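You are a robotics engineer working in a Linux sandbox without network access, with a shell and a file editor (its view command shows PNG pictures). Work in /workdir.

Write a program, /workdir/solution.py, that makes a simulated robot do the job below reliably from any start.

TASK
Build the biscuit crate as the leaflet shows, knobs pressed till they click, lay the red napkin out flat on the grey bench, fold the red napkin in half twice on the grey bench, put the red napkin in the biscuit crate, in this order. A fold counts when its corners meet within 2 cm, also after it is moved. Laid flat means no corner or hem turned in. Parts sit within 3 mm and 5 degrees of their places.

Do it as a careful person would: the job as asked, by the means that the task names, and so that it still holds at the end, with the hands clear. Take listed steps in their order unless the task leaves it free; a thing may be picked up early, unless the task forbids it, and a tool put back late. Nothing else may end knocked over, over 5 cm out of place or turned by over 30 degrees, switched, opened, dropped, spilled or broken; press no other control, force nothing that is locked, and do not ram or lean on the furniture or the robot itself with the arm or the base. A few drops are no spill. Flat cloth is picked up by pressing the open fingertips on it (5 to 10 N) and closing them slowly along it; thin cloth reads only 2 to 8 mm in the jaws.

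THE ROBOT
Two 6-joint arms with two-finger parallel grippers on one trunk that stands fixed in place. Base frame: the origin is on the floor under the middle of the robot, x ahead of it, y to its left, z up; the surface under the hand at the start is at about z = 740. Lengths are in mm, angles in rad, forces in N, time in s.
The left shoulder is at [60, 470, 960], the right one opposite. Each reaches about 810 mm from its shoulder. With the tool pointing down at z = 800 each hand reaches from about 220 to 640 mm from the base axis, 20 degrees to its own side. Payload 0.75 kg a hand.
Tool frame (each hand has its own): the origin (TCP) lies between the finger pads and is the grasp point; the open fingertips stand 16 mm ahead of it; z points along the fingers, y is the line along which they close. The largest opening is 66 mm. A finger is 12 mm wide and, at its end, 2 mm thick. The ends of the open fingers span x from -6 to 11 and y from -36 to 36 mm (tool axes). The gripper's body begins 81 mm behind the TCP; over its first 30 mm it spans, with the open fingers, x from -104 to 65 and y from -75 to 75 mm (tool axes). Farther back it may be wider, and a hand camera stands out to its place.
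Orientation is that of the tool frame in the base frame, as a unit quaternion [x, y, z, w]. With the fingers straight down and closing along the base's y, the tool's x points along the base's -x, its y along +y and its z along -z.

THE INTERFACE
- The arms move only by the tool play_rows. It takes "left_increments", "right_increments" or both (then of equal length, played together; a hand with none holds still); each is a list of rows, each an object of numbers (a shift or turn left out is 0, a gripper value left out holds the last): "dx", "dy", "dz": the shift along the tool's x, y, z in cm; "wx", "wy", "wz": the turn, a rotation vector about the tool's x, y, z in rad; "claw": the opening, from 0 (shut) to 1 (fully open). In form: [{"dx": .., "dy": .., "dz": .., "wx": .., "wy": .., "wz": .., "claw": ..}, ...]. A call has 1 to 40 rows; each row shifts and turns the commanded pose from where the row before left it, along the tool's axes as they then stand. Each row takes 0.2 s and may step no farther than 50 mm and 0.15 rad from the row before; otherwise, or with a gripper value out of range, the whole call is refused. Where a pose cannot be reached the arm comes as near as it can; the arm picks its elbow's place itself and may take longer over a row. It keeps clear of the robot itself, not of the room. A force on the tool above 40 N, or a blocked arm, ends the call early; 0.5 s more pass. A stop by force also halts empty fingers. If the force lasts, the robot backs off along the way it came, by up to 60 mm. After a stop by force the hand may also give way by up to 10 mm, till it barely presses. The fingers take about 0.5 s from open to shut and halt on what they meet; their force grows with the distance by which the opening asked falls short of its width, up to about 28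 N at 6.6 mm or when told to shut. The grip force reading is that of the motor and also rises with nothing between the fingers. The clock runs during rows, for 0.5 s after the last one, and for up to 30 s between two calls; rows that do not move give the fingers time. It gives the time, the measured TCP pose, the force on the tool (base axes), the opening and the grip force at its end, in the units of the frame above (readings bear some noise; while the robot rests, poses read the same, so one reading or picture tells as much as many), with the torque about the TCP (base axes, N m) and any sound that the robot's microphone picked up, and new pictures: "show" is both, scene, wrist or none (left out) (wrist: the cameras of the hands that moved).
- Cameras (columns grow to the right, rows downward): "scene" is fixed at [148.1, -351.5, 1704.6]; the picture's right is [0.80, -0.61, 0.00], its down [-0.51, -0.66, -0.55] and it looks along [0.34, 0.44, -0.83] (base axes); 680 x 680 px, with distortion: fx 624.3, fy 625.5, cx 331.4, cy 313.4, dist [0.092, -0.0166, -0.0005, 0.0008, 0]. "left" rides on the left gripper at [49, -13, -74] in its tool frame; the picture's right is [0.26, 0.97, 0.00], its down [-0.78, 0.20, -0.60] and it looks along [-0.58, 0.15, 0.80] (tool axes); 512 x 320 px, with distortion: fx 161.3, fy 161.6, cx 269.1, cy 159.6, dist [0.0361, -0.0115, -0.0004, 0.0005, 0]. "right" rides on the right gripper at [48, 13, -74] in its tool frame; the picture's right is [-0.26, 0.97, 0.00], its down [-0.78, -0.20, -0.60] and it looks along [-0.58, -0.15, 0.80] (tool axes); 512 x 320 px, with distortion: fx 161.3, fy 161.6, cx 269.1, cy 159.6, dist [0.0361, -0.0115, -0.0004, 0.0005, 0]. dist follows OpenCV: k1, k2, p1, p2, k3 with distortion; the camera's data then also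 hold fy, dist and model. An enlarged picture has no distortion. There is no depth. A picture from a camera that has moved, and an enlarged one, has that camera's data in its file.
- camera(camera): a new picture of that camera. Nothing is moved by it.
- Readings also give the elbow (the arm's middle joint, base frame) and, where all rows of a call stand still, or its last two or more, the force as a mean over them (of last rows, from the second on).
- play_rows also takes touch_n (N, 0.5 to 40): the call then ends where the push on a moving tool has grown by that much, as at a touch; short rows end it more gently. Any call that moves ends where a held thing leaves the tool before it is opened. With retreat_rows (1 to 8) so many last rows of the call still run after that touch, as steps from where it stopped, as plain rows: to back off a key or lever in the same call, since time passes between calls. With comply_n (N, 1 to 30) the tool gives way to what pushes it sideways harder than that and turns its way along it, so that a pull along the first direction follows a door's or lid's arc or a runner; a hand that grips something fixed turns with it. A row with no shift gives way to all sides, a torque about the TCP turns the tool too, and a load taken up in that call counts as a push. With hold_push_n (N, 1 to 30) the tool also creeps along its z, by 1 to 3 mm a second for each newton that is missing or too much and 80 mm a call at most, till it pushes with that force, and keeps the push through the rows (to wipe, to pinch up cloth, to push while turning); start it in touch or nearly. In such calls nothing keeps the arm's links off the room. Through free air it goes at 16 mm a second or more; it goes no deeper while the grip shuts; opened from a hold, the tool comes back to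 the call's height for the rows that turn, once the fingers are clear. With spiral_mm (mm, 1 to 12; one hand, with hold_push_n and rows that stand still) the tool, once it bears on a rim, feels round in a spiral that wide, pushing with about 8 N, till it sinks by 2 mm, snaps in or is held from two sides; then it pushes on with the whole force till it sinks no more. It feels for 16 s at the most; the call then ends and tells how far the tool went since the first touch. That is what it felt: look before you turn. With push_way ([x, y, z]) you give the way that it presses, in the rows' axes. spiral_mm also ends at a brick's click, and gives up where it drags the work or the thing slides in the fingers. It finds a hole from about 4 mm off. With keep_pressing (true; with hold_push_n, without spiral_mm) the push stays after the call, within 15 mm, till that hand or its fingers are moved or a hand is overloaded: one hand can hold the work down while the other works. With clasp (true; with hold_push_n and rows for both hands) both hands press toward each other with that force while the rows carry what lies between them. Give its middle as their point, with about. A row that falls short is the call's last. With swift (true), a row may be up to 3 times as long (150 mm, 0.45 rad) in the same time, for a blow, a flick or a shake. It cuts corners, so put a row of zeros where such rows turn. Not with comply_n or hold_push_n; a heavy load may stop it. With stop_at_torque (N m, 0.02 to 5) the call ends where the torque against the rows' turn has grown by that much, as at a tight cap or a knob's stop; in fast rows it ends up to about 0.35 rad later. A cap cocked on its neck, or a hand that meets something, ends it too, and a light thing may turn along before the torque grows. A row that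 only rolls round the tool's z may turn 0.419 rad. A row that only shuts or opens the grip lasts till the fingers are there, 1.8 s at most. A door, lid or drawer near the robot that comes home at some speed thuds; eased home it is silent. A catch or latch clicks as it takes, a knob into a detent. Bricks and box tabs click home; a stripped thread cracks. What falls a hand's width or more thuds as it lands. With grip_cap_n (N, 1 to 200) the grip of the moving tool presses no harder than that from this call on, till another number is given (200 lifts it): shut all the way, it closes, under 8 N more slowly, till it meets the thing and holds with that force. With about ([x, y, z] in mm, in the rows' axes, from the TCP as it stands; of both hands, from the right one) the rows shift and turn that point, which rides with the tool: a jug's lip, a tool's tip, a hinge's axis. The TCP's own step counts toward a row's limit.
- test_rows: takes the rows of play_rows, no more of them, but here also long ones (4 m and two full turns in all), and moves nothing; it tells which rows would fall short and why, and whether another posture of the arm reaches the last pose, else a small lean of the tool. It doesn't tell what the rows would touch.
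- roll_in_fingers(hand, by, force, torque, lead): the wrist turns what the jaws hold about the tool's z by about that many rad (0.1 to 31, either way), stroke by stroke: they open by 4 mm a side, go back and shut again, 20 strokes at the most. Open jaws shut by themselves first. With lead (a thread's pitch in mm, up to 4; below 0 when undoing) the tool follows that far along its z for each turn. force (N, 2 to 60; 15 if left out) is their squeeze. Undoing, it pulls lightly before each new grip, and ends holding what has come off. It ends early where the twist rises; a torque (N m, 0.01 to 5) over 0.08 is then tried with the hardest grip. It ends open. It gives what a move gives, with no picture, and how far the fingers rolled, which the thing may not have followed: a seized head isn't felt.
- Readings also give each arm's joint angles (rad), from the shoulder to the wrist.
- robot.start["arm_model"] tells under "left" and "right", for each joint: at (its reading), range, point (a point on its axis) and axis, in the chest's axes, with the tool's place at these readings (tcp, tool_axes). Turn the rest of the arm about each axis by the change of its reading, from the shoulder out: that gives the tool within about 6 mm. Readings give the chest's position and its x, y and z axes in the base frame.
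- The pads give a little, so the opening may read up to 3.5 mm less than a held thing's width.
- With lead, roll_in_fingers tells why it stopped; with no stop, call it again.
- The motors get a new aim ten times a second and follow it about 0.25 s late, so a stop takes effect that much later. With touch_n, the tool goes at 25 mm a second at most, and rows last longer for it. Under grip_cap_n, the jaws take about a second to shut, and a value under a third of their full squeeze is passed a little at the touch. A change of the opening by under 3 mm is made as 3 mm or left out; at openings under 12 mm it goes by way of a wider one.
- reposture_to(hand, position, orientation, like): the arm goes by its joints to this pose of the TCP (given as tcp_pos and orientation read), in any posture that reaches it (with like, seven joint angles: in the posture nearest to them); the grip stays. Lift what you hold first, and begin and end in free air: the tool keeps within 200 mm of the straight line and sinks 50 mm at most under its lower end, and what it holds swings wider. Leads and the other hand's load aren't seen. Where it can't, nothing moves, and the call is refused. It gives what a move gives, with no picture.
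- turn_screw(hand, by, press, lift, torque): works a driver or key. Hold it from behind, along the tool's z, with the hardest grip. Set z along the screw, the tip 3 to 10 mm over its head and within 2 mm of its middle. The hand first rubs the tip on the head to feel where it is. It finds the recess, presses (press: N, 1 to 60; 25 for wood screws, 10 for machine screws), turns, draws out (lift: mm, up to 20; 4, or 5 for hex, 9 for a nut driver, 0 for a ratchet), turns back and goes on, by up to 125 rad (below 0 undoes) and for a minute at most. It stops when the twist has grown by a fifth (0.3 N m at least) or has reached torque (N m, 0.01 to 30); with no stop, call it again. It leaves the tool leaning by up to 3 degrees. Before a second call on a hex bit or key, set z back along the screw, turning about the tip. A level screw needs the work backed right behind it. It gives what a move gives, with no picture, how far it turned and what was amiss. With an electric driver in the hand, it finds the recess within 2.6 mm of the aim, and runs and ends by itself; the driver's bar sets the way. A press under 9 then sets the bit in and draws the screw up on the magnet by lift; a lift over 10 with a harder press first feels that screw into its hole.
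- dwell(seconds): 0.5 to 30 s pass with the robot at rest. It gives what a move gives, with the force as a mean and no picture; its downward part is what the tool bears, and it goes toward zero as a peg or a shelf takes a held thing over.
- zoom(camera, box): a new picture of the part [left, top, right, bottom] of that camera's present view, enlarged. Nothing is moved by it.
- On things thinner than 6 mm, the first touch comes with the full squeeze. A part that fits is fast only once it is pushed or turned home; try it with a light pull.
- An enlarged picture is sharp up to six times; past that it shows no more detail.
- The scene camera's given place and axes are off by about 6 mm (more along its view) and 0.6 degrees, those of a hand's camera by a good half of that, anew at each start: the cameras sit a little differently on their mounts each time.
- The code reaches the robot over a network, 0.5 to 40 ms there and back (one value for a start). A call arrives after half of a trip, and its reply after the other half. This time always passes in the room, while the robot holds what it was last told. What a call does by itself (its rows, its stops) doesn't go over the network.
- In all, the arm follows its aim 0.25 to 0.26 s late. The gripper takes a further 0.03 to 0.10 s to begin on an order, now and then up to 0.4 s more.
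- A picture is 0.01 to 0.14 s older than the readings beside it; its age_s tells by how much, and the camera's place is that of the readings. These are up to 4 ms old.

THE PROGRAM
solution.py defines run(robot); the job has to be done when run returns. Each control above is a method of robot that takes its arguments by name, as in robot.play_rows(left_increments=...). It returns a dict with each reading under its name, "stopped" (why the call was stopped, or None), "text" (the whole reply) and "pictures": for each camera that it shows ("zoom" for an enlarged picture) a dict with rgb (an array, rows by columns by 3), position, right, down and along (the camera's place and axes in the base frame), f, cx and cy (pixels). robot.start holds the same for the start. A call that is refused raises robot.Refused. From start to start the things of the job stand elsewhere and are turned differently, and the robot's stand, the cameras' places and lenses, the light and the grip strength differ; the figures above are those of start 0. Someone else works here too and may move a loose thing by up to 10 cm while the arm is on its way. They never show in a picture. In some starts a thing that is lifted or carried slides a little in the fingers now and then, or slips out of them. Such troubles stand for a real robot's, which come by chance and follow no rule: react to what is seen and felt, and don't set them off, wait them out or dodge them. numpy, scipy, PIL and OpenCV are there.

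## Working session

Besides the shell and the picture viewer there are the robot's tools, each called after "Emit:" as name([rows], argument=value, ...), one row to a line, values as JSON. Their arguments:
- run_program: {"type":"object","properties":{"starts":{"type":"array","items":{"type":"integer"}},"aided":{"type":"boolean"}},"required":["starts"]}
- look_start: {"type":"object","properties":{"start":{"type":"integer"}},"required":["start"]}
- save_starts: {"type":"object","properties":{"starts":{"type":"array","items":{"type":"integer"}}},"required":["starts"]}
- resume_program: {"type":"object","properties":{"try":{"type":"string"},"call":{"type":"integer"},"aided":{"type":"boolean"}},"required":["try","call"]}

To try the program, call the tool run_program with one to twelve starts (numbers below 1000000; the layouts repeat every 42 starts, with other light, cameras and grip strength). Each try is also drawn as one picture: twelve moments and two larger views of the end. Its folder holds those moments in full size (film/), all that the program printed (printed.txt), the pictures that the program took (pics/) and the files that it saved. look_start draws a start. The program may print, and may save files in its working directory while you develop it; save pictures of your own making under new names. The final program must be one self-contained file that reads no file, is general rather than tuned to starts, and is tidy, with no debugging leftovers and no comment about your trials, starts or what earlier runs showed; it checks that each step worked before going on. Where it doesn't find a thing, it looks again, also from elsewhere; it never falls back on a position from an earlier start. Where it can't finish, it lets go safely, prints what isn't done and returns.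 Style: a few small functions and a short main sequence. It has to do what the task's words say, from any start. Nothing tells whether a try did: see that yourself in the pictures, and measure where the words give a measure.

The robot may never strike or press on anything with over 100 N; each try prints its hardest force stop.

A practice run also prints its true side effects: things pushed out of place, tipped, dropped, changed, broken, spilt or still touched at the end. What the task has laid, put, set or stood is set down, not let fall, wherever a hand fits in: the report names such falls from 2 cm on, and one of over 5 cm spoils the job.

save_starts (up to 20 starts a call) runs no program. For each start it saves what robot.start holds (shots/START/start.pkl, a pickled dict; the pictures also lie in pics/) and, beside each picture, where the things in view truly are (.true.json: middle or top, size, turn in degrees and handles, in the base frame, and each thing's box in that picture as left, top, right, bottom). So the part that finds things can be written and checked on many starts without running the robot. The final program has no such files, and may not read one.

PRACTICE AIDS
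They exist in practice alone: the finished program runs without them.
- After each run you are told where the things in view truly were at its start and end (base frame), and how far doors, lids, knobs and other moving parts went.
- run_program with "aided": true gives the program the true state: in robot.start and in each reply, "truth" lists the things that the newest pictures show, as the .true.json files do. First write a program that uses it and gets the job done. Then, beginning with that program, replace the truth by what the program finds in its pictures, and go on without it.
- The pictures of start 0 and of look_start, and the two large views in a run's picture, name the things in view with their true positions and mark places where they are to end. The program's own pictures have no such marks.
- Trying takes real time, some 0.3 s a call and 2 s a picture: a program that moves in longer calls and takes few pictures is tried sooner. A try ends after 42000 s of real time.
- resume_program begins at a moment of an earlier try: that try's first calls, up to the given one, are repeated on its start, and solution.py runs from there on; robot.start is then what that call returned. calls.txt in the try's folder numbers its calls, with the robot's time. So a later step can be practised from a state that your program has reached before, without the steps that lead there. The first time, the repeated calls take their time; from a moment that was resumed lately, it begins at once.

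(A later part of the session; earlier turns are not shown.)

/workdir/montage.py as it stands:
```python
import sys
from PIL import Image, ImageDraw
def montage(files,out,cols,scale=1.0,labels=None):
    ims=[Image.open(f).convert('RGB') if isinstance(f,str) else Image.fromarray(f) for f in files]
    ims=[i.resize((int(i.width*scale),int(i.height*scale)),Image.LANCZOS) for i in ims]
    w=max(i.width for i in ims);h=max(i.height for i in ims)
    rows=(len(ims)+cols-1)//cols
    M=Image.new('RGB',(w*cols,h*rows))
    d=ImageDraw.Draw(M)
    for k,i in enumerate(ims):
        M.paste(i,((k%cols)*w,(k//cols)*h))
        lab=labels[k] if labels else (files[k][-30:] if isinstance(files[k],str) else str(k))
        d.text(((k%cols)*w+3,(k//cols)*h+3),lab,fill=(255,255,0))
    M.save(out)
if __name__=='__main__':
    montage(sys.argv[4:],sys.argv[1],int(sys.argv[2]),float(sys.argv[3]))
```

View /workdir/start0/pics/000_scene.png

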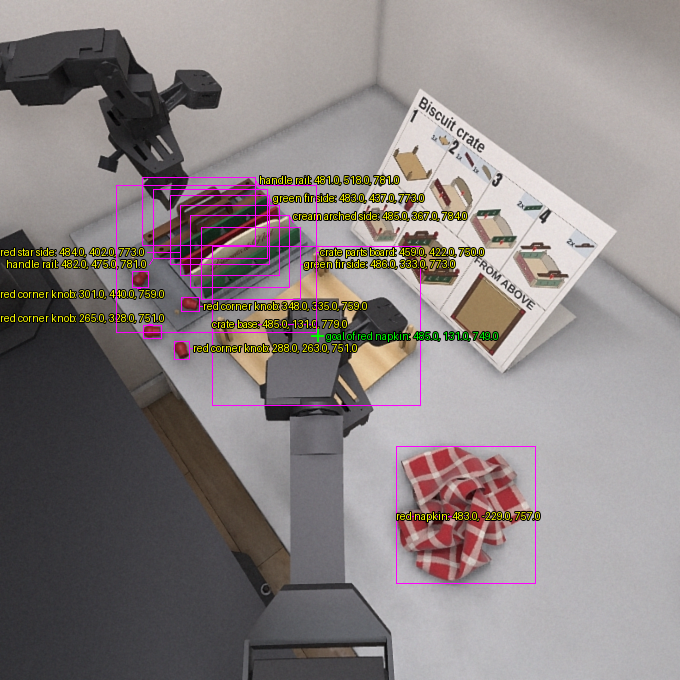

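```bash
cd /workdir && cat lib/k_knobs.py; cat runs/049_start3/log.txt | cut -c1-220; python3 -c "
import json
for t in json.load(open('shots/0/pics/000_scene.true.json')) if isinstance(json.load(open('shots/0/pics/000_scene.true.json')),list) else json.load(open('shots/0/pics/000_scene.true.json')).get('things',[]): print(str(t)[:400])
"
```

```text
# ---------------------------------------------------------------- knobs

PEG_OUT = PEG_TOP - POST_TOP - 8         # how far a peg stands out of its rail


def hand_points(opening):
    """Points all over the hand, in tool axes."""
    points = [block(*[np.linspace(a, b, (b - a) // 9 + 2) for a, b in box]) for box in HAND_BOXES]
    for z in np.r_[17:-10:-3, -10:-70:-8]:
        back, front, thick = (np.interp(z, [-45, -25, 0, 17], v) for v in ([-28, -20, -9, -1.5], [30, 24, 15, 9], [27, 22, 10, 2]))
        ys = opening / 2 + np.linspace(0, thick, 4)
        points.append(block(np.linspace(back, front, 6), np.r_[ys, -ys], [z]))
    return np.vstack(points)


def relief(things):
    """A function that tells how far points stay above the bench and the things on it."""
    heights = np.full((1800, 1200), BENCH, np.float32)
    for points in sorted((apply(t.T, v) for t in things for v in t.shape.vertices), key=lambda p: p[:, 2].max()):
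        cv2.fillConvexPoly(heights, cv2.convexHull((points[:, :2] + [0, 900]).round().astype(np.int32)), points[:, 2].max())
    heights = cv2.dilate(heights, np.ones((3, 3)))
    return lambda p: (p[:, 2] - heights[(p[:, 1] + 900).astype(int), p[:, 0].astype(int).clip(0)]).min()


def knob_at(head, tilt, toward):
    """The pose of a knob with its head at a point, tipped by tilt toward a heading."""
    return frame(head, turn(Z, toward) @ turn(Y, tilt)) @ frame(-BULB)


def match_knob(views, place, cell=0.7, half=48):
    """Rough poses of a knob near a place, the likeliest first: its outline is tried in all attitudes on the red in each picture."""
    span, patches = (np.arange(-half, half) + 0.5) * cell, []
    for picture, eye in views:
        sight = unit(place - eye.T[:3, 3])
        axes = np.array([unit(np.cross(sight, X)), unit(np.cross(sight, np.cross(sight, X)))])
        at = picture.project(place + span[None, :, None] * axes[0] + span[:, None, None] * axes[1], eye.T) - 0.5
        sign = 2 * picture.likeness("red") - 1 + 0.5 * picture.likeness("robot")
        patches.append((axes, cv2.remap(sign, at.astype(np.float32), None, cv2.INTER_LINEAR)))
    trials, rows = [], np.vstack([axes for axes, _ in patches] + [0.15 * Z])
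    for tilt, toward in [(0, 0)] + list(itertools.product((82, 102, 125, 163), range(0, 360, 12))):
        T, score, offsets = knob_at(np.zeros(3), tilt, toward), 0, []
        for axes, sign in patches:
            outline = np.zeros((60, 60), np.float32)
            for vertices in KNOB.vertices:
                cv2.fillConvexPoly(outline, cv2.convexHull(((apply(T, vertices) @ axes.T / cell + 29.5) * 8).astype(np.int32)), 1, shift=3)
            _, top, _, corner = cv2.minMaxLoc(cv2.matchTemplate(sign, outline, cv2.TM_CCORR))
            score, offsets = score + top, offsets + list((np.array(corner) + 30 - half) * cell)
        trials.append((score, shifted(T, place + np.linalg.lstsq(rows, offsets + [0], rcond=None)[0])))
    poses = []
    for _, T in sorted(trials, key=lambda trial: -trial[0]):
        if all(T[:3, 2] @ other[:3, 2] < 0.85 for other in poses):
            poses.append(T)
    return poses[:4]


def red_spots(cell, picture, eye):
    """The places of the small red patches on the bench that belong to nothing known."""
    known = [thing for thing in cell.built if thing.shape.colour in ("red", "cream")]
    taken = paint(known, lambda p: picture.project(p, eye), eye, tuple(picture.size)) >= 0
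    mask = (picture.likeness("red") > 0.5) & ~ndimage.binary_dilation(taken, iterations=4)
    _, _, stats, middles = cv2.connectedComponentsWithStats(mask.astype(np.uint8))
    places = picture.on_level(middles[1:], eye, BENCH + 16)
    areas = stats[1:, 4] * (apply(inv(eye), places)[:, 2] / picture.f) ** 2
    return [(area, p) for p, area in zip(places, areas) if 90 < area < 1500 and 225 < p[0] < 640 and -70 < p[1] < cell.left.wall + 20]


def spot_knobs(cell, station):
    """Places where loose knobs may lie, the likeliest first, as the left hand and the scene camera see them."""
    arm = cell.left
    offset, bearing, elevation = (([-100, 30, 0], 175, 68), ([-100, -150, 0], 130, 70), ([20, -20, 0], 150, 75))[station % 3]
    target = apply(cell.rack.T, offset)
    arm.swing(aimed(arm, target, 320, bearing, elevation))
    arm.grip(OPENING, 1)
    spots = [spot for picture, eye in cell.views([target + block([-200, 300], [-400, 300], [0])], [arm]) for spot in red_spots(cell, picture, eye.T)]
    places = []
    for _, place in sorted(spots, key=lambda spot: abs(np.log(spot[0] / 480))):
        if all(np.linalg.norm(place - other) > 20 for other in places):
            places.append(place)
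    log('spots', np.array(places)[:, :2].ravel() if places else None)
    return places


def measure_knob(cell, place):
    """The knob at a place, seen from two sides; None if there is none."""
    arm, views, bearings = cell.left, [], []
    for turned, elevation in ((55, 62), (-55, 62), (0, 60), (110, 66), (-110, 66), (0, 85), (180, 70)):
        bearing = heading(arm.shoulder - place) + turned
        T = aimed(arm, place, 230, bearing, elevation, -0.4 * turned)
        if len(views) < 2 and arm.posture(T) is not None:
            arm.swing(T)
            arm.grip(OPENING, 1)
            views += cell.views([place + block([-26, 26], [-26, 26], [0])], [arm], scene=False)
    knobs = []
    for T in match_knob(views, place):
        knobs.append(Guess(T, KNOB, 3, (10, 10, 0)))
        cell.fit([(picture, Guess(eye.T, None, 1, 0.15)) for picture, eye in views], knobs[-1:], CLOSE)
    knob = max(knobs, key=lambda k: k.share)
    draw('knob', views, [knob], cell.things)
    log('knob', place, [round(k.share, 2) for k in knobs], apply(knob.T, 14 * Z), 'tilt', np.degrees(np.arccos(knob.T[2, 2])), heading(knob.T[:, 2]))
    return knob if knob.share > 0.35 else None


def knob_hold(lean, flip, depth, spin=0):
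    return frame(BULB, turn(Z, spin) @ turn(Y, lean) @ pointing_down(flip)) @ frame([-3, 0, -depth])


def knob_holds(arm, T, things, rise=0.0):
    """For each way to hold a knob, the easiest tool pose at which the hand has it at T, and its cost."""
    T = knob_at(apply(T, BULB), np.degrees(np.arccos(np.clip(T[2, 2], -1, 1))), heading(T[:, 2]))
    hand, room_over, best = hand_points(30), relief(things), {}
    for *way, spin in itertools.product(range(0, 180, 6), (0, 180), (10.5, 13), range(0, 360, 10)):
        pose = T @ knob_hold(*way, spin)
        slant = np.degrees(np.arccos(np.clip(-pose[2, 2], -1, 1)))
        if slant < 68 and abs(pose[2, 1]) < 0.52 and (room := room_over(apply(pose, hand)) + rise) > -2.5:
            cost = (slant / 35) ** 2 + 6 * pose[2, 1] ** 2 + np.exp(1 - 0.5 * room) * 0.5 + 0.4 * (way[2] > 11)
            least = best.get(tuple(way), (np.inf,))[0]
            if cost < least and (cost := cost + column(arm, pose, CARRY)[0]) < least:
                best[tuple(way)] = cost, pose
    return best


def plan_knob(cell, takes, seats):
    """The easiest move of a knob to any of the seats: cost, tool pose to take it, tool pose on it, and its pose at the end."""
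    plans = [(np.inf, None, None, None)]
    for ends in (knob_holds(cell.left, seat, cell.things + [Guess(cell.rack.T, BOARD)]) for seat in seats):
        plans += [(cost + ends[way][0], pose, knob_hold(*way), ends[way][1] @ inv(knob_hold(*way)))
                  for way, (cost, pose) in takes.items() if way in ends]
    return min(plans, key=lambda plan: plan[0])


def knob_takes(cell, knob, places):
    """The ways to take a knob from where it lies. The bench is taken to be as high as the knob's underside."""
    things = cell.things + [Guess(cell.rack.T, BOARD)]
    rise = np.clip(-relief(things)(knob.corners[np.argsort(knob.corners[:, 2])[:1]]), -2, 4)
    others = [Guess(knob_at(p, 0, 0), KNOB) for p in places if np.linalg.norm((p - apply(knob.T, 14 * Z))[:2]) > 20]
    log('rise', rise)
    return knob_holds(cell.left, knob.T, things + others, rise)


def take_knob(cell, knob, pose):
    """Picks a knob up with the tool at this pose. False if it was not there, or did not stay in the fingers."""
    arm = cell.left
    swing_over(arm, pose, CARRY)
    arm.move(shifted(pose, 32 * Z), width=31, step=15, rest=1)
    arm.settle()
    views = cell.views([knob.corners], [arm], scene=False)
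    head = apply(knob.expect(knob.T, 3, (6, 6, 0)).T, BULB)
    cell.fit(views, [knob], (5,) + CLOSE)
    draw('pick', views, [knob], cell.things)
    log('pick', knob.share, apply(knob.T, BULB) - head, deg(gap(knob.prior, knob.T))[3:], 'tool', pose[:3, 2], pose[:3, 0])
    pose = shifted(pose, apply(knob.T, BULB) - head)
    if knob.share > 0.4 and arm.move(shifted(pose, 20 * Z), pose, step=5, rest=2):
        rep(arm, 'at')
        arm.grip(0, 6)
        rep(arm, 'shut')
        arm.move(shifted(arm.goal, 20 * Z), step=6)
    arm.rise(CARRY)
    return 15 < arm.width < 26


def watch_knob(cell, knob, seat):
    """Fits the knob to what both hands see of it over its peg."""
    rail = min((t for t in cell.built if t.shape is RAIL), key=lambda t: np.linalg.norm(t.T[:3, 3] - seat[:3, 3]))
    anchors = [Guess(cell.base.T, BASE), Guess(rail.T, RAIL, (0.3, 0.3, 0.2), 0.1)]
    views = cell.views([np.vstack([knob.corners, seat[:3, 3] + block([-14, 14], [-14, 14], [-12])])], cell.arms, scene=False, trust=2)
    fit(views, [knob.expect(knob.T, 2.5, (7, 7, 0))] + anchors, [t for t in cell.built if t is not rail], (5,) + CLOSE)
    draw('peg', views, [knob] + anchors, [t for t in cell.built if t is not rail])
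    arm = cell.left
    log('  peg', knob.share, [round(a.share, 2) for a in anchors], 'moved', deg(gap(knob.prior, knob.T)), 'off', knob.T[:3, 3] - seat[:3, 3], 'axis', np.degrees(knob.T[:2, 2]), 'err', gap(arm.goal, arm.pose)[:3], 'F', arm.force)


def set_on_peg(cell, knob, hold, seat):
    """Lowers the knob in the left hand on to its peg and lets go. False if it does not go on."""
    arm = cell.left

    def look():
        knob.T = arm.pose @ inv(hold)
        watch_knob(cell, knob, seat)
        return inv(knob.T) @ arm.pose

    over = lambda up: shifted(seat @ hold, up * Z)
    is_on = lambda: knob.T[2, 3] - seat[2, 3] < PEG_OUT - 4 and np.linalg.norm((knob.T - seat)[:2, 3]) < 2.5
    swing_over(arm, over(0), CARRY)
    for attempt in range(5):
        for up, step in ((PEG_OUT + 14, 8), (PEG_OUT + 5, 3)):
            arm.move(over(arm.goal[2, 3] - over(0)[2, 3] - 3), over(up), step=step, rest=1)
            arm.settle()
            hold = look()
            if arm.width < 12 or knob.share < 0.3:
                return False
        arm.move(over(PEG_OUT + 3), over(1), step=1.5, rest=2)
        look()
        if not is_on():
            wiggle(arm, 3, 0)
            look()
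        if is_on():
            arm.relax(1)
            arm.grip(31)
            arm.rise(CARRY, step=15)
            return True
        arm.rise(over(PEG_OUT + 35)[2, 3], step=6)
    return False


def press_ways(cell, knob):
    """The ways to set the tips of the nearly shut fingers on top of a knob: cost, arm and tool pose."""
    hand, room_over = hand_points(4), relief([thing for thing in cell.things if thing is not knob])
    for lean, flip, spin in itertools.product(range(0, 41, 4), (0, 180), range(0, 360, 15)):
        R = turn(Z, spin) @ turn(Y, lean) @ pointing_down(flip)
        pose = frame(apply(knob.T, 28 * Z), R) @ frame([np.clip(25 * R[2, 0], -4.5, 4.5) - 3.75, 0, -TIP - 1])
        if room_over(apply(pose, hand)) > 8:
            for arm in cell.arms:
                yield (lean / 10) ** 2 + column(arm, pose, CARRY)[0] + 1.5 * (arm is cell.right), arm, pose


def press_knob(cell, knob):
    """Presses a knob that sits on its peg, harder and harder. True if it clicked."""
    cost, arm, pose = min(press_ways(cell, knob), key=lambda way: way[0])
    log('press plan', cost, arm.side, pose[:3, 2], pose[:3, 1])
    clicks = arm.clicks
    if arm is cell.right:
        park(cell.left)
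    swing_over(arm, pose, CARRY)
    arm.move(shifted(pose, 25 * Z), width=40, step=12, rest=1)
    arm.settle()
    seen = Guess(knob.T, KNOB, (3, 3, 0.5), 0)
    views = cell.views([knob.corners], [arm], scene=False)
    fit(views, [seen], [t for t in cell.things if t is not knob], (5,) + CLOSE)
    draw('press', views, [seen], [t for t in cell.things if t is not knob])
    log('  press look', seen.share, gap(knob.T, seen.T)[:3])
    if seen.share > 0.3:
        pose = shifted(pose, gap(knob.T, seen.T)[:3])
        arm.move(shifted(pose, 12 * Z), width=4, step=5, rest=3)
        arm.settle()
        arm.move(shifted(pose, -2 * Z), step=3, rest=1)
        for force in (6, 10, 14, 18, 21, 24):
            ran = arm.lean_on(-force * Z)
            log('  lean', force, 'off', gap(pose, arm.pose)[:3], 'F', arm.force, 'w', arm.width)
            if not ran or arm.clicks > clicks or arm.pose[2, 3] < pose[2, 3] - 9:
                break
        arm.lean_on(0 * Z)
    arm.rise(CARRY, step=12)
    if arm is cell.right:
        watch_from(cell, -110)
    return arm.clicks > clicks


def lay_knob(cell, pose):
    """Sets the knob in the left hand down, with the tool at about this pose."""
    arm = cell.left
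    swing_over(arm, pose, CARRY)
    arm.move(shifted(pose, 25 * Z), step=15)
    arm.move(shifted(pose, -3 * Z), step=4, rest=2)
    arm.play([arm.goal] * 6, np.linspace(22, 34, 6))
    arm.rise(CARRY, step=15)


def fit_knobs(cell):
    pegs = [frame([x, y, POST_TOP + 8]) for x in (-PITCH, PITCH) for y in (-PITCH, PITCH)]
    rest, tried = cell.rack.T @ knob_at([-85, 17.5, 22], 82, 180), []
    for _ in range(16):
        if not pegs:
            return
        log('== knob', len(pegs))
        places = spot_knobs(cell, len(tried))
        place = min(places, key=lambda p: sum(np.linalg.norm(p - other) < 20 for other in tried), default=None)
        knob = None if place is None else measure_knob(cell, place)
        if knob is None:
            tried.append(np.zeros(3) if place is None else place)
            continue
        find_crate(cell)
        takes = knob_takes(cell, knob, places)
        cost, pose, hold, seat = plan_knob(cell, takes, [cell.base.T @ peg for peg in pegs])
        log('plan', cost)
        if cost > 8:
            cost, pose, hold, seat = plan_knob(cell, takes, [rest])
            log('plan rest', cost)
            if pose is not None and take_knob(cell, knob, pose):
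                lay_knob(cell, seat @ hold)
            else:
                tried.append(place)
        elif take_knob(cell, knob, pose):
            log('seat', seat[:3, 3], 'tool', (seat @ hold)[:3, 2], (seat @ hold)[:3, 0])
            clicks = cell.left.clicks
            if not set_on_peg(cell, knob, hold, seat):
                cell.left.rise(CARRY)
                lay_knob(cell, pose)
                continue
            cell.built[knob] = pegs.pop(int(np.argmin([np.linalg.norm(apply(cell.base.T, peg[:3, 3]) - seat[:3, 3]) for peg in pegs])))
            cell.things.append(knob)
            cell.place_crate(cell.base.T)
            if not (cell.left.clicks > clicks or any(press_knob(cell, knob) for attempt in range(3))):
                log('NO CLICK')
        else:
            tried.append(place)
    raise Failed("not all knobs are on")
   0 #428    NAP flat [[580, 178, 742], [585, -145, 751], [268, -159, 741], [257, 164, 741]] 0.96 751.00
   0 #428       gaps [323, 459, 323, 317, 451, 323]
   0 #428 corners [ 269.7 -165.1  741.   596.  -150.3  741.   584.   181.4  741.   254.5  162.5  741. ]
   0 #428   plan right 0.09 [ 437.9 -133.5  742.     0.     0.    92.4] -1
 617 #429   plan left 0.08 [426.2 148.2 742.    0.    0.  -87.6] 1
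 636 #439    STOP play_rows stopped in row 5 (left hand): the held thing left the tool; the commanded pose is now the measured one
 636 #439   PINCHED 42 [6.0, 5.8, 6.0, 5.8] [1.9, 0.0]
 636 #440    NAP pinched [[587, 169, 742], [571, -158, 751], [292, -165, 741], [269, 160, 741]] 0.92 770.00
 636 #440       gaps [328, 446, 318, 279, 439, 326]
 646 #448    NAP flat [[587, 168, 742], [572, -158, 751], [283, -159, 741], [269, 160, 741]] 0.92 761.00
 646 #448       gaps [326, 446, 318, 289, 439, 319]
 646 #448 corners [ 283.2 -163.   741.   584.4 -158.2  741.   591.2  172.   741.   271.1  159.9  741. ]
 646 #448   plan right 0.09 [ 439.6 -136.5  742.     0.     0.    90.5] -1
 648 #449   plan left 0.09 [437.3 142.  742.    0.    0.  -89.5] 1
 667 #459   PINCHED 42 [6.3, 1.6, 6.3, 1.8] [1.9, 1.6]
 667 #460    NAP pinched [[579, 161, 742], [557, -162, 751], [322, -163, 742], [290, 163, 741]] 0.81 778.00
 667 #460       gaps [324, 414, 289, 235, 421, 328]
 672 #462    NAP hang [[501, 120, 808], [508, -207, 805], [493, -208, 798], [486, 113, 777]] 0.13 948.00
 672 #462       gaps [327, 328, 35, 17, 322, 322]
 676 #464    NAP mid [[502, 123, 741], [501, -198, 745], [467, -209, 741], [496, 109, 741]] 0.26 854.00
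 676 #464       gaps [321, 334, 15, 36, 307, 319]
 680 #466    NAP laid [[502, 118, 741], [483, -210, 751], [465, -209, 741], [496, 113, 741]] 0.46 780.00
 680 #466       gaps [329, 329, 8, 21, 323, 323]
 683 #468    NAP dragged [[450, 118, 742], [431, -209, 753], [433, -204, 741], [445, 118, 741]] 0.46 772.00
 683 #468       gaps [328, 322, 5, 13, 328, 322]
 692 #476    NAP fold1 [[448, 122, 742], [432, -206, 753], [434, -202, 741], [443, 121, 741]] 0.48 770.00
 692 #476       gaps [329, 324, 5, 13, 327, 323]
 692 #477 CHECKPOINT fold1
 692 #477 corners [ 291.7 -201.5  741.   441.6 -213.2  741.   453.2  122.5  741.   299.1  127.3  741. ]
 692 #477   plan left 0.51 [ 309.4  -37.9  742.6   -0.    -0.1 -183.1] -1
 694 #478   plan right 2.21 [425.4 -44.1 742.6   0.    0.1  -3.1] 1
 705 #486     press l p [304.3 -39.5 759.6] err [ 0.6 -1.9 -0. ] [-0.4 -0.4 -0.1] F [-0.2  1.8  8.1] w 61.60
 705 #487     press r p [430.4 -43.4 756.4] err [-0.6  1.  -0.2] [0.2 0.1 0.1] F [ 9.3  9.3 13.4] w 62.10
 714 #490   PINCHED 62 [12.0, 13.0, 3.4, 4.6] [3.3, 3.8]
 714 #491     up l p [303.9 -35.3 774.2] err [ 0.2  2.2 -1.4] [ 0.4 -0.1 -0. ] F [ 3.7 -7.2 -6.2] w 3.30
 714 #492     up r p [429.2 -42.7 771.5] err [-1.8  1.7 -1.1] [0.1 0.2 0.1] F [ 5.   5.7 -3.8] w 3.80
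 714 #493    NAP pinched [[451, 83, 743], [425, -184, 753], [430, -183, 741], [432, 104, 741]] 0.41 774.00
 714 #493       gaps [268, 267, 28, 13, 288, 287]
 719 #495    NAP hang [[448, 63, 793], [441, 42, 771], [439, 56, 768], [422, 62, 764]] 0.07 932.00
 719 #495       gaps [31, 27, 39, 14, 28, 18]
 726 #498    NAP laid [[451, 44, 742], [414, 17, 740], [443, 51, 742], [426, 65, 741]] 0.21 774.00
 726 #498       gaps [46, 11, 33, 45, 49, 22]
 727 #500    NAP dragged [[452, 39, 742], [415, 14, 740], [443, 46, 742], [427, 59, 741]] 0.22 770.00
 727 #500       gaps [45, 11, 32, 43, 47, 21]
 727 #501     dragged l p [303.8 -81.  768.5] err [ 2.8 37.5  3.8] [11.1  4.4  0.7] F [1.6 0.  4. ] w 3.30
 727 #502     dragged r p [429.  -89.6 769.3] err [-2.2 35.4  1.9] [ 1.  -0.8  0.2] F [-3.5 -3.   3.4] w 3.90
 736 #510    NAP fold2 [[460, 13, 741], [422, -5, 740], [452, 21, 742], [437, 33, 741]] 0.25 766.00
 736 #510       gaps [42, 11, 30, 40, 41, 19]
 736 #511 CHECKPOINT fold2
{'name': 'crate base', 'centre': [485.0, 131.0, 779.0], 'size': [252.0, 252.0, 78.0], 'yaw': -85.0, 'tilt': 0, 'foot_top_z': [740.0, 818.0], 'box': [212, 246, 420, 405]}
{'name': 'green fir side', 'centre': [483.0, 437.0, 773.0], 'size': [218.0, 6.0, 50.0], 'yaw': 2.0, 'tilt': 0, 'foot_top_z': [748.0, 798.0], 'box': [170, 195, 269, 264]}
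{'name': 'red star side', 'centre': [484.0, 402.0, 773.0], 'size': [218.0, 6.0, 50.0], 'yaw': 2.0, 'tilt': 0, 'foot_top_z': [748.0, 798.0], 'box': [180, 205, 279, 275]}
{'name': 'cream arched side', 'centre': [485.0, 367.0, 784.0], 'size': [218.0, 6.0, 72.0], 'yaw': 2.0, 'tilt': 0, 'foot_top_z': [748.0, 820.0], 'box': [190, 215, 289, 287]}
{'name': 'green fir side', 'centre': [486.0, 333.0, 773.0], 'size': [218.0, 6.0, 50.0], 'yaw': 2.0, 'tilt': 0, 'foot_top_z': [748.0, 798.0], 'box': [201, 227, 300, 299]}
{'name': 'handle rail', 'centre': [481.0, 518.0, 781.0], 'size': [252.0, 22.0, 42.0], 'yaw': 2.0, 'tilt': 0, 'foot_top_z': [760.0, 802.0], 'box': [142, 177, 255, 245]}
{'name': 'handle rail', 'centre': [482.0, 475.0, 781.0], 'size': [252.0, 22.0, 42.0], 'yaw': 2.0, 'tilt': 0, 'foot_top_z': [760.0, 802.0], 'box': [153, 189, 267, 258]}
{'name': 'red corner knob', 'centre': [265.0, 328.0, 751.0], 'size': [22.0, 22.0, 28.0], 'yaw': 56.0, 'tilt': 82, 'foot_top_z': [736.0, 766.0], 'box': [143, 325, 161, 338]}
{'name': 'red corner knob', 'centre': [301.0, 440.0, 759.0], 'size': [22.0, 22.0, 28.0], 'yaw': 31.0, 'tilt': 85, 'foot_top_z': [747.0, 771.0], 'box': [132, 271, 148, 287]}
{'name': 'red corner knob', 'centre': [288.0, 263.0, 751.0], 'size': [22.0, 22.0, 28.0], 'yaw': -155.0, 'tilt': 82, 'foot_top_z': [736.0, 766.0], 'box': [174, 341, 189, 359]}
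{'name': 'red corner knob', 'centre': [348.0, 335.0, 759.0], 'size': [22.0, 22.0, 28.0], 'yaw': -107.0, 'tilt': 82, 'foot_top_z': [744.0, 774.0], 'box': [181, 297, 199, 311]}
{'name': 'red napkin', 'centre': [483.0, -229.0, 757.0], 'corners': [[393.0, -285.0, 749.0], [572.0, -304.0, 741.0], [598.0, -208.0, 741.0], [464.0, -126.0, 741.0]], 'top_z': 796.0, 'own_corners': [[441.0, -255.0, 740.0], [388.0, -229.0, 757.0], [434.0, -199.0, 771.0], [572.0, -304.0, 741.0]], 'lies_open': 0.25, 'box': [396, 446, 535, 583]}
{'name': 'grey bench', 'top': [645.0, 30.0, 740.0], 'size': [1204.0, 780.0], 'yaw': 90.0}
{'name': 'biscuit crate', 'top': [485.0, 131.0, 749.0], 'size': [208.0, 208.0], 'yaw': -85.0}
{'name': 'crate parts board', 'centre': [459.0, 422.0, 750.0], 'size': [225.0, 320.0, 20.0], 'yaw': -88.0, 'tilt': 0, 'foot_top_z': [740.0, 760.0], 'box': [116, 185, 316, 332]}
```

```bash
cd /workdir && cat exp/fs.py fake.py load.py show.py; cat runs/047_start3/log.txt runs/048_start3/log.txt | cut -c1-200 | head -70; python3 - <<'E'
import json,numpy as np
N=[];B=[];C=[]
for s in range(42):
    T=json.load(open(f'shots/{s}/pics/000_scene.true.json'))
    T=T if isinstance(T,list) else T['things']
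    for t in T:
        if t['name']=='red napkin': c=np.array(t['corners']); N.append([*t['centre'][:2],c[:,0].min(),c[:,0].max(),c[:,1].min(),c[:,1].max()])
        if t['name']=='crate parts board': B.append([*t['centre'][:2],t['yaw']])
        if t['name']=='crate base': C.append(t['centre'][:2])
for A in (N,B,C): print(np.min(A,0),np.max(A,0))
E
```

```text
def scoop2(cell, arm, hem, depth, drop, lean=None, inner=None, force=3, cap=0.3, tag=''):
    point, inward = hem; opening = depth + 16
    plan = lambda point, inners: footing(cell, arm, point + (depth / 2 - 7) * level(inward), inward, opening, inners, *([[lean]] if lean is not None else []))
    cost, stance, arm.inner = plan(point, [inner] if inner else (1, -1))
    swing_over(arm, posed(stance), HOVER)
    glide({arm: [stance + [0, 0, 55, 0, 0, 0]]}, 20, 2, OPENING)
    edge = look_with(cell, arm, point, 60).edge(*hem)
    if edge is None:
        log('no edge'); back_off([arm]); return False
    stance = plan(edge, [arm.inner])[1]
    axis = np.cross(level(inward), Z)
    tilt = lambda w: np.arcsin(min(drop / max(w, 1), cap))
    stance[3:5] += tilt(opening) * axis[:2]
    touch_down({arm: stance}, opening, force)
    peek([arm], 'press' + tag)
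    T0 = arm.goal
    across = T0[:3, 1] * arm.inner
    pin = (T0 @ TIPS)[:3, 3] + opening / 2 * across
    def at(w):
        turned = frame(pin, rotation((tilt(w) - tilt(opening)) * axis)) @ frame(-pin)
        return turned @ shifted(T0, (opening - w) / 2 * across)
    ws = []
    for w in (opening * 0.75, opening * 0.55, opening * 0.38):
        arm.play([at(w)] * 2, w, lead=False, grip_cap_n=40); ws.append(arm.width)
    peek([arm], 'half' + tag)
    arm.play([at(opening * 0.2), at(4), at(4), at(4), at(4)], 0, lead=False, grip_cap_n=40); ws.append(arm.width)
    lift_off([arm], 25, 0)
    log('TRIAL', tag, arm.side, 'depth', depth, 'drop', drop, 'force', force, ws, arm.width); gaps(cell.robot, 'up'); peek([arm], 'up' + tag)
    let_go(arm, height=11)
exec(open('load.py').read())
class FakeRobot:
    start = pickle.load(open('shots/3/start.pkl','rb'))
cell = Cell(FakeRobot); L, R = cell.arms
cell.room_over = relief([])
import glob
for _f in sorted(glob.glob('/workdir/lib/[a-z]_*.py')):
    exec(compile(open(_f).read(), _f, 'exec'))
import pickle, json, time
from PIL import Image
from montage import montage
np.set_printoptions(precision=2, suppress=True, linewidth=200, legacy="1.25")
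def pic_of(d,white=(1,1,1)):
    E=d['eye']
    return Picture(dict(rgb=d['rgb'],f=d['f'],cx=d['centre'][0],cy=d['centre'][1],right=E[:3,0],down=E[:3,1],along=E[:3,2],position=E[:3,3]),d.get('white',white))
def overlay(pic,eye,things,up=1,others=()):
    im=cv2.resize(pic.rgb,None,fx=up,fy=up,interpolation=cv2.INTER_CUBIC).copy()
    for t in things:
        pts,px,n,free=visible_edges(t,list(things)+list(others),pic,eye,False)
        for p,f in zip(px,free):
            x,y=(p*up).astype(int); im[y:y+1+(up>1),x:x+1+(up>1)]=(0,255,255) if f else (0,0,255)
    return im
def rectify(pic,eye,T,origin,u,v,ur,vr,k=12,grid=2):
    us=np.arange(ur[0],ur[1],1/k); vs=np.arange(vr[1],vr[0],-1/k)
    P=np.array(origin,float)+us[None,:,None]*np.array(u)+vs[:,None,None]*np.array(v)
    px=(pic.project(apply(T,P),eye)-0.5).astype(np.float32)
    im=cv2.remap(pic.rgb,px,None,cv2.INTER_CUBIC).copy()
    for a in range(int(np.ceil(ur[0])),int(ur[1])+1):
        if a%grid: continue
        x=int((a-ur[0])*k)
        for b in range(int(np.ceil(vr[0])),int(vr[1])+1):
            if b%grid: continue
            y=int((vr[1]-b)*k); cv2.circle(im,(x,y),1 if (a%10==0 or b%10==0) else 0,(0,0,255),-1)
        if a%(5*grid)==0 or grid<=2 and a%4==0: cv2.putText(im,str(a),(x-8,im.shape[0]-4),0,0.35,(0,0,0),1)
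    for b in range(int(np.ceil(vr[0])),int(vr[1])+1):
        if b%(5*grid)==0 or grid<=2 and b%4==0: cv2.putText(im,str(b),(1,int((vr[1]-b)*k)+3),0,0.35,(0,0,0),1)
    return im
def log(*a): print(*['%.2f' % x if isinstance(x, float) else x for x in a])
class NoCell: things=[]
def look_of(d): return Look(NoCell, pic_of(d), d['eye'])
import sys, glob
from PIL import Image, ImageDraw
# show.py width file... : packs pictures in rows, scaled to a height
H=int(sys.argv[1]); W=1400
ims=[]
for f in sys.argv[2:]:
    i=Image.open(f).convert('RGB')
    if '_s_' in f: i=i.crop((130,130,600,600))
    k=min(H/i.height, W/i.width); i=i.resize((int(i.width*k),int(i.height*k)),Image.LANCZOS)
    ImageDraw.Draw(i).text((3,3),'/'.join(f.split('/')[-2:])[4:-4],fill=(0,0,255)); ims.append(i)
x=y=0; pos=[]
for i in ims:
    if x+i.width>W: x=0;y+=H
    pos.append((x,y)); x+=i.width
M=Image.new('RGB',(max(p[0]+i.width for p,i in zip(pos,ims)),y+H))
for p,i in zip(pos,ims): M.paste(i,p)
M.save('/workdir/tmp/m.jpg',quality=88); print(M.size)
   0 #452 corners [ 292.2   74.7  741.   438.7 -228.3  741.   581.2 -156.2  741.   436.7  145.1  741. ]
 665 #460     press l p [420.6 126.2 756.9] err [-0.9  0.6 -0. ] [ 0.1  0.2 -0.1] F [-1.3 -0.3 12.1] w 50.20
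 668 #462    STOP play_rows stopped in row 2 (left hand): the held thing left the tool; the commanded pose is now the measured one
 668 #464     half l p [427.8 116.7 756.9] err [-0.   3.9  0.1] [ 0.6  0.5 -0. ] F [ 0.9  0.7 16.6] w 18.80
 672 #466 TRIAL  left depth 34 drop 2.50 force 3 [39.0, 27.1, 18.8, 1.9] 1.80
 672 #467    NAP up [[443, 116, 775], [569, -137, 753], [567, -145, 741], [430, 106, 764]] 0.46 776.00
 672 #467       gaps [283, 291, 20, 15, 280, 287]
 672 #468     up l p [429.  109.7 778.5] err [-1.   1.2 -3.4] [ 0.5  0.5 -0.1] F [ 0.7  0.6 -5.7] w 1.80
 689 #481     press r p [ 542.6 -148.4  757.9] err [-1.1  0.1 -0.1] [0.  0.1 0.2] F [ 2.6  1.8 14.3] w 57.80
 693 #484    STOP play_rows stopped in row 2 (right hand): the held thing left the tool; the commanded pose is now the measured one
 693 #485     half r p [ 544.2 -149.3  757.7] err [0. 0. 0.] [0. 0. 0.] F [7.1 2.8 4. ] w 19.90
 697 #487 TRIAL  right depth 42 drop 3.50 force 3 [45.0, 34.0, 19.9, 1.8] 1.80
 697 #488    NAP up [[436, 135, 749], [554, -123, 762], [563, -119, 741], [420, 123, 752]] 0.46 774.00
 697 #488       gaps [284, 284, 20, 23, 280, 281]
 697 #489     up r p [ 532.4 -128.1  779.7] err [-0.9 -0.1 -3.7] [-0.3 -0.1  0.1] F [12.8  8.3 -5.7] w 1.80
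 705 #495 corners [ 288.8   84.6  741.   449.  -219.1  741.   587.7 -133.2  741.   431.   146.   741. ]
 715 #503     press l p [419.3 120.6 756.7] err [ 0.1 -0.   0. ] [-0.1  0.  -0.2] F [ 4.2 -3.1 13.8] w 58.30
 718 #507     half l p [428.2 106.8 757. ] err [1.1 1.2 0.3] [-0.2 -0.1  0.1] F [-3.1  3.5  8.3] w 21.40
 721 #509 TRIAL  left depth 42 drop 2.00 force 3 [43.6, 32.4, 21.4, 4.0] 1.80
 721 #510    NAP up [[431, 109, 793], [569, -130, 751], [573, -140, 741], [415, 100, 785]] 0.46 794.00
 721 #510       gaps [279, 291, 20, 15, 279, 291]
 721 #511     up l p [426.7 102.1 777.8] err [-3.1  1.7 -3.6] [ 0.3  0.7 -0.3] F [ 2.3 -2.  -6.4] w 1.80
 739 #524     press r p [ 557.6 -142.8  758.5] err [-0.6 -0.9 -0.1] [-0.   0.3 -0.4] F [-6.6 -3.9 13.9] w 49.50
 742 #528     half r p [ 561.  -147.5  758.3] err [  9.1 -17.3   0.2] [-1.  -0.4 -0.8] F [ 5.7 -6.9 13.6] w 19.90
 745 #530 TRIAL  right depth 34 drop 4.50 force 3 [38.2, 28.5, 19.9, 1.6] 1.60
 745 #531    NAP up [[429, 138, 756], [562, -117, 783], [575, -127, 741], [412, 133, 747]] 0.47 783.00
 745 #531       gaps [289, 303, 20, 45, 294, 307]
 745 #532     up r p [ 548.8 -125.5  782.3] err [-0.1 -0.8 -2.2] [-0.1  0.3 -0.1] F [-0.6 -0.5 -5.2] w 1.60
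 753 #539    NAP end [[429, 138, 756], [578, -127, 754], [579, -135, 741], [412, 133, 747]] 0.48 760.00
 753 #539       gaps [304, 312, 20, 15, 309, 316]
   0 #452 corners [ 292.2   74.7  741.   438.7 -228.4  741.   581.2 -156.2  741.   437.2  144.1  741. ]
 665 #458 press l p [433.6  47.5 758. ] err [-0.3 -0.3 -0. ] [ 0.  -0.5 -0.2] F [-1.2  1.3 17.1] w 41.50
 674 #462    NAP shut [[448, 127, 747], [572, -129, 753], [568, -147, 741], [418, 137, 741]] 0.48 772.00
 674 #462       gaps [285, 299, 32, 22, 308, 321]
 675 #463 TRIAL left 42 9 40 [0, 0] [6.9, 6.9, 1.8, 1.8]
 675 #464    NAP up [[471, 83, 742], [574, -113, 752], [568, -147, 741], [418, 137, 741]] 0.47 818.00
 675 #464       gaps [222, 250, 76, 36, 295, 321]
 675 #465     up l p [433.5  47.8 818.5] err [-0.4 -0.1 -0.6] [-0.   0.2 -0. ] F [ 0.1  0.6 -6.4] w 1.80
 688 #473    NAP after [[453, 115, 744], [573, -103, 751], [566, -129, 741], [402, 156, 741]] 0.49 762.00
 688 #473       gaps [249, 269, 66, 29, 311, 329]
 697 #479 press r p [509.4 -96.9 757.5] err [ 0.  -0.1 -0.4] [ 0.  -0.3 -0.2] F [11.8  8.8 27.3] w 41.90
 706 #483    NAP shut [[456, 112, 741], [566, -106, 760], [570, -129, 741], [406, 152, 741]] 0.48 772.00
 706 #483       gaps [245, 267, 64, 30, 304, 325]
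 708 #484 TRIAL right 42 16 40 [0, 0] [3.1, 3.1, 1.9, 1.9]
 708 #485    NAP up [[458, 114, 741], [558, -102, 775], [572, -129, 741], [406, 152, 741]] 0.47 816.00
 708 #485       gaps [240, 268, 64, 46, 298, 326]
 708 #486     up r p [506.7 -95.2 817. ] err [-2.8  1.7 -1.9] [-0.   0.3  0.1] F [-1.   0.2 -5.8] w 1.90
 719 #494    NAP after [[463, 105, 741], [562, -129, 753], [579, -147, 741], [417, 139, 741]] 0.48 759.00
 719 #494       gaps [254, 277, 57, 28, 305, 329]
 729 #500 press l p [433.5  47.7 757.9] err [-0.4 -0.2 -0.1] [ 0.  -0.4 -0.4] F [  7.3 -10.5  15.4] w 61.80
 739 #505    NAP shut [[480, 68, 745], [563, -109, 750], [578, -129, 741], [447, 111, 741]] 0.44 782.00
 739 #505       gaps [196, 220, 54, 27, 249, 273]
 740 #506 TRIAL left 62 6 7 [0, 0, 0] [8.7, 8.7, 8.7, 3.4, 3.4]
 740 #507    NAP up [[479, 68, 790], [562, -94, 750], [576, -115, 741], [459, 51, 741]] 0.39 824.00
 740 #507       gaps [186, 213, 56, 27, 178, 203]
 740 #508     up l p [433.3  48.2 818.1] err [-0.6  0.4 -0.9] [0.1 0.2 0.1] F [-0.6  1.2 -6. ] w 3.40
 752 #516    NAP after [[465, 102, 747], [565, -101, 749], [578, -120, 741], [434, 133, 750]] 0.45 772.00
 752 #516       gaps [226, 249, 44, 24, 268, 291]
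 762 #522 press r p [509.6 -96.4 757.7] err [ 0.2  0.4 -0.1] [ 0.2 -0.1 -0.1] F [-0.5 -1.5  9. ] w 61.60
 770 #526    NAP shut [[465, 111, 741], [555, -94, 772], [563, -105, 766], [431, 136, 748]] 0.43 792.00
 770 #526       gaps [226, 239, 43, 15, 262, 275]
 772 #527 TRIAL right 62 1.50 40 [0, 0] [5.5, 5.5, 2.2, 2.2]
 772 #528    NAP up [[476, 100, 741], [556, -93, 819], [562, -108, 811], [442, 125, 744]] 0.38 839.00
 772 #528       gaps [223, 236, 42, 18, 257, 271]
 772 #529     up r p [507.2 -96.  816.7] err [-2.2  0.9 -2.1] [-0.2  0.3  0.2] F [-0.9 -0.9 -7. ] w 2.20
 784 #537    NAP after [[475, 101, 744], [561, -108, 748], [575, -129, 741], [441, 125, 747]] 0.42 768.00
 784 #537       gaps [226, 251, 42, 26, 262, 287]
[ 410. -273.  300.  524. -373. -198.] [ 483. -150.  394.  598. -202.  -32.]
[442. 379. -95.] [474. 471. -84.]
[402.  26.] [496. 184.]
```

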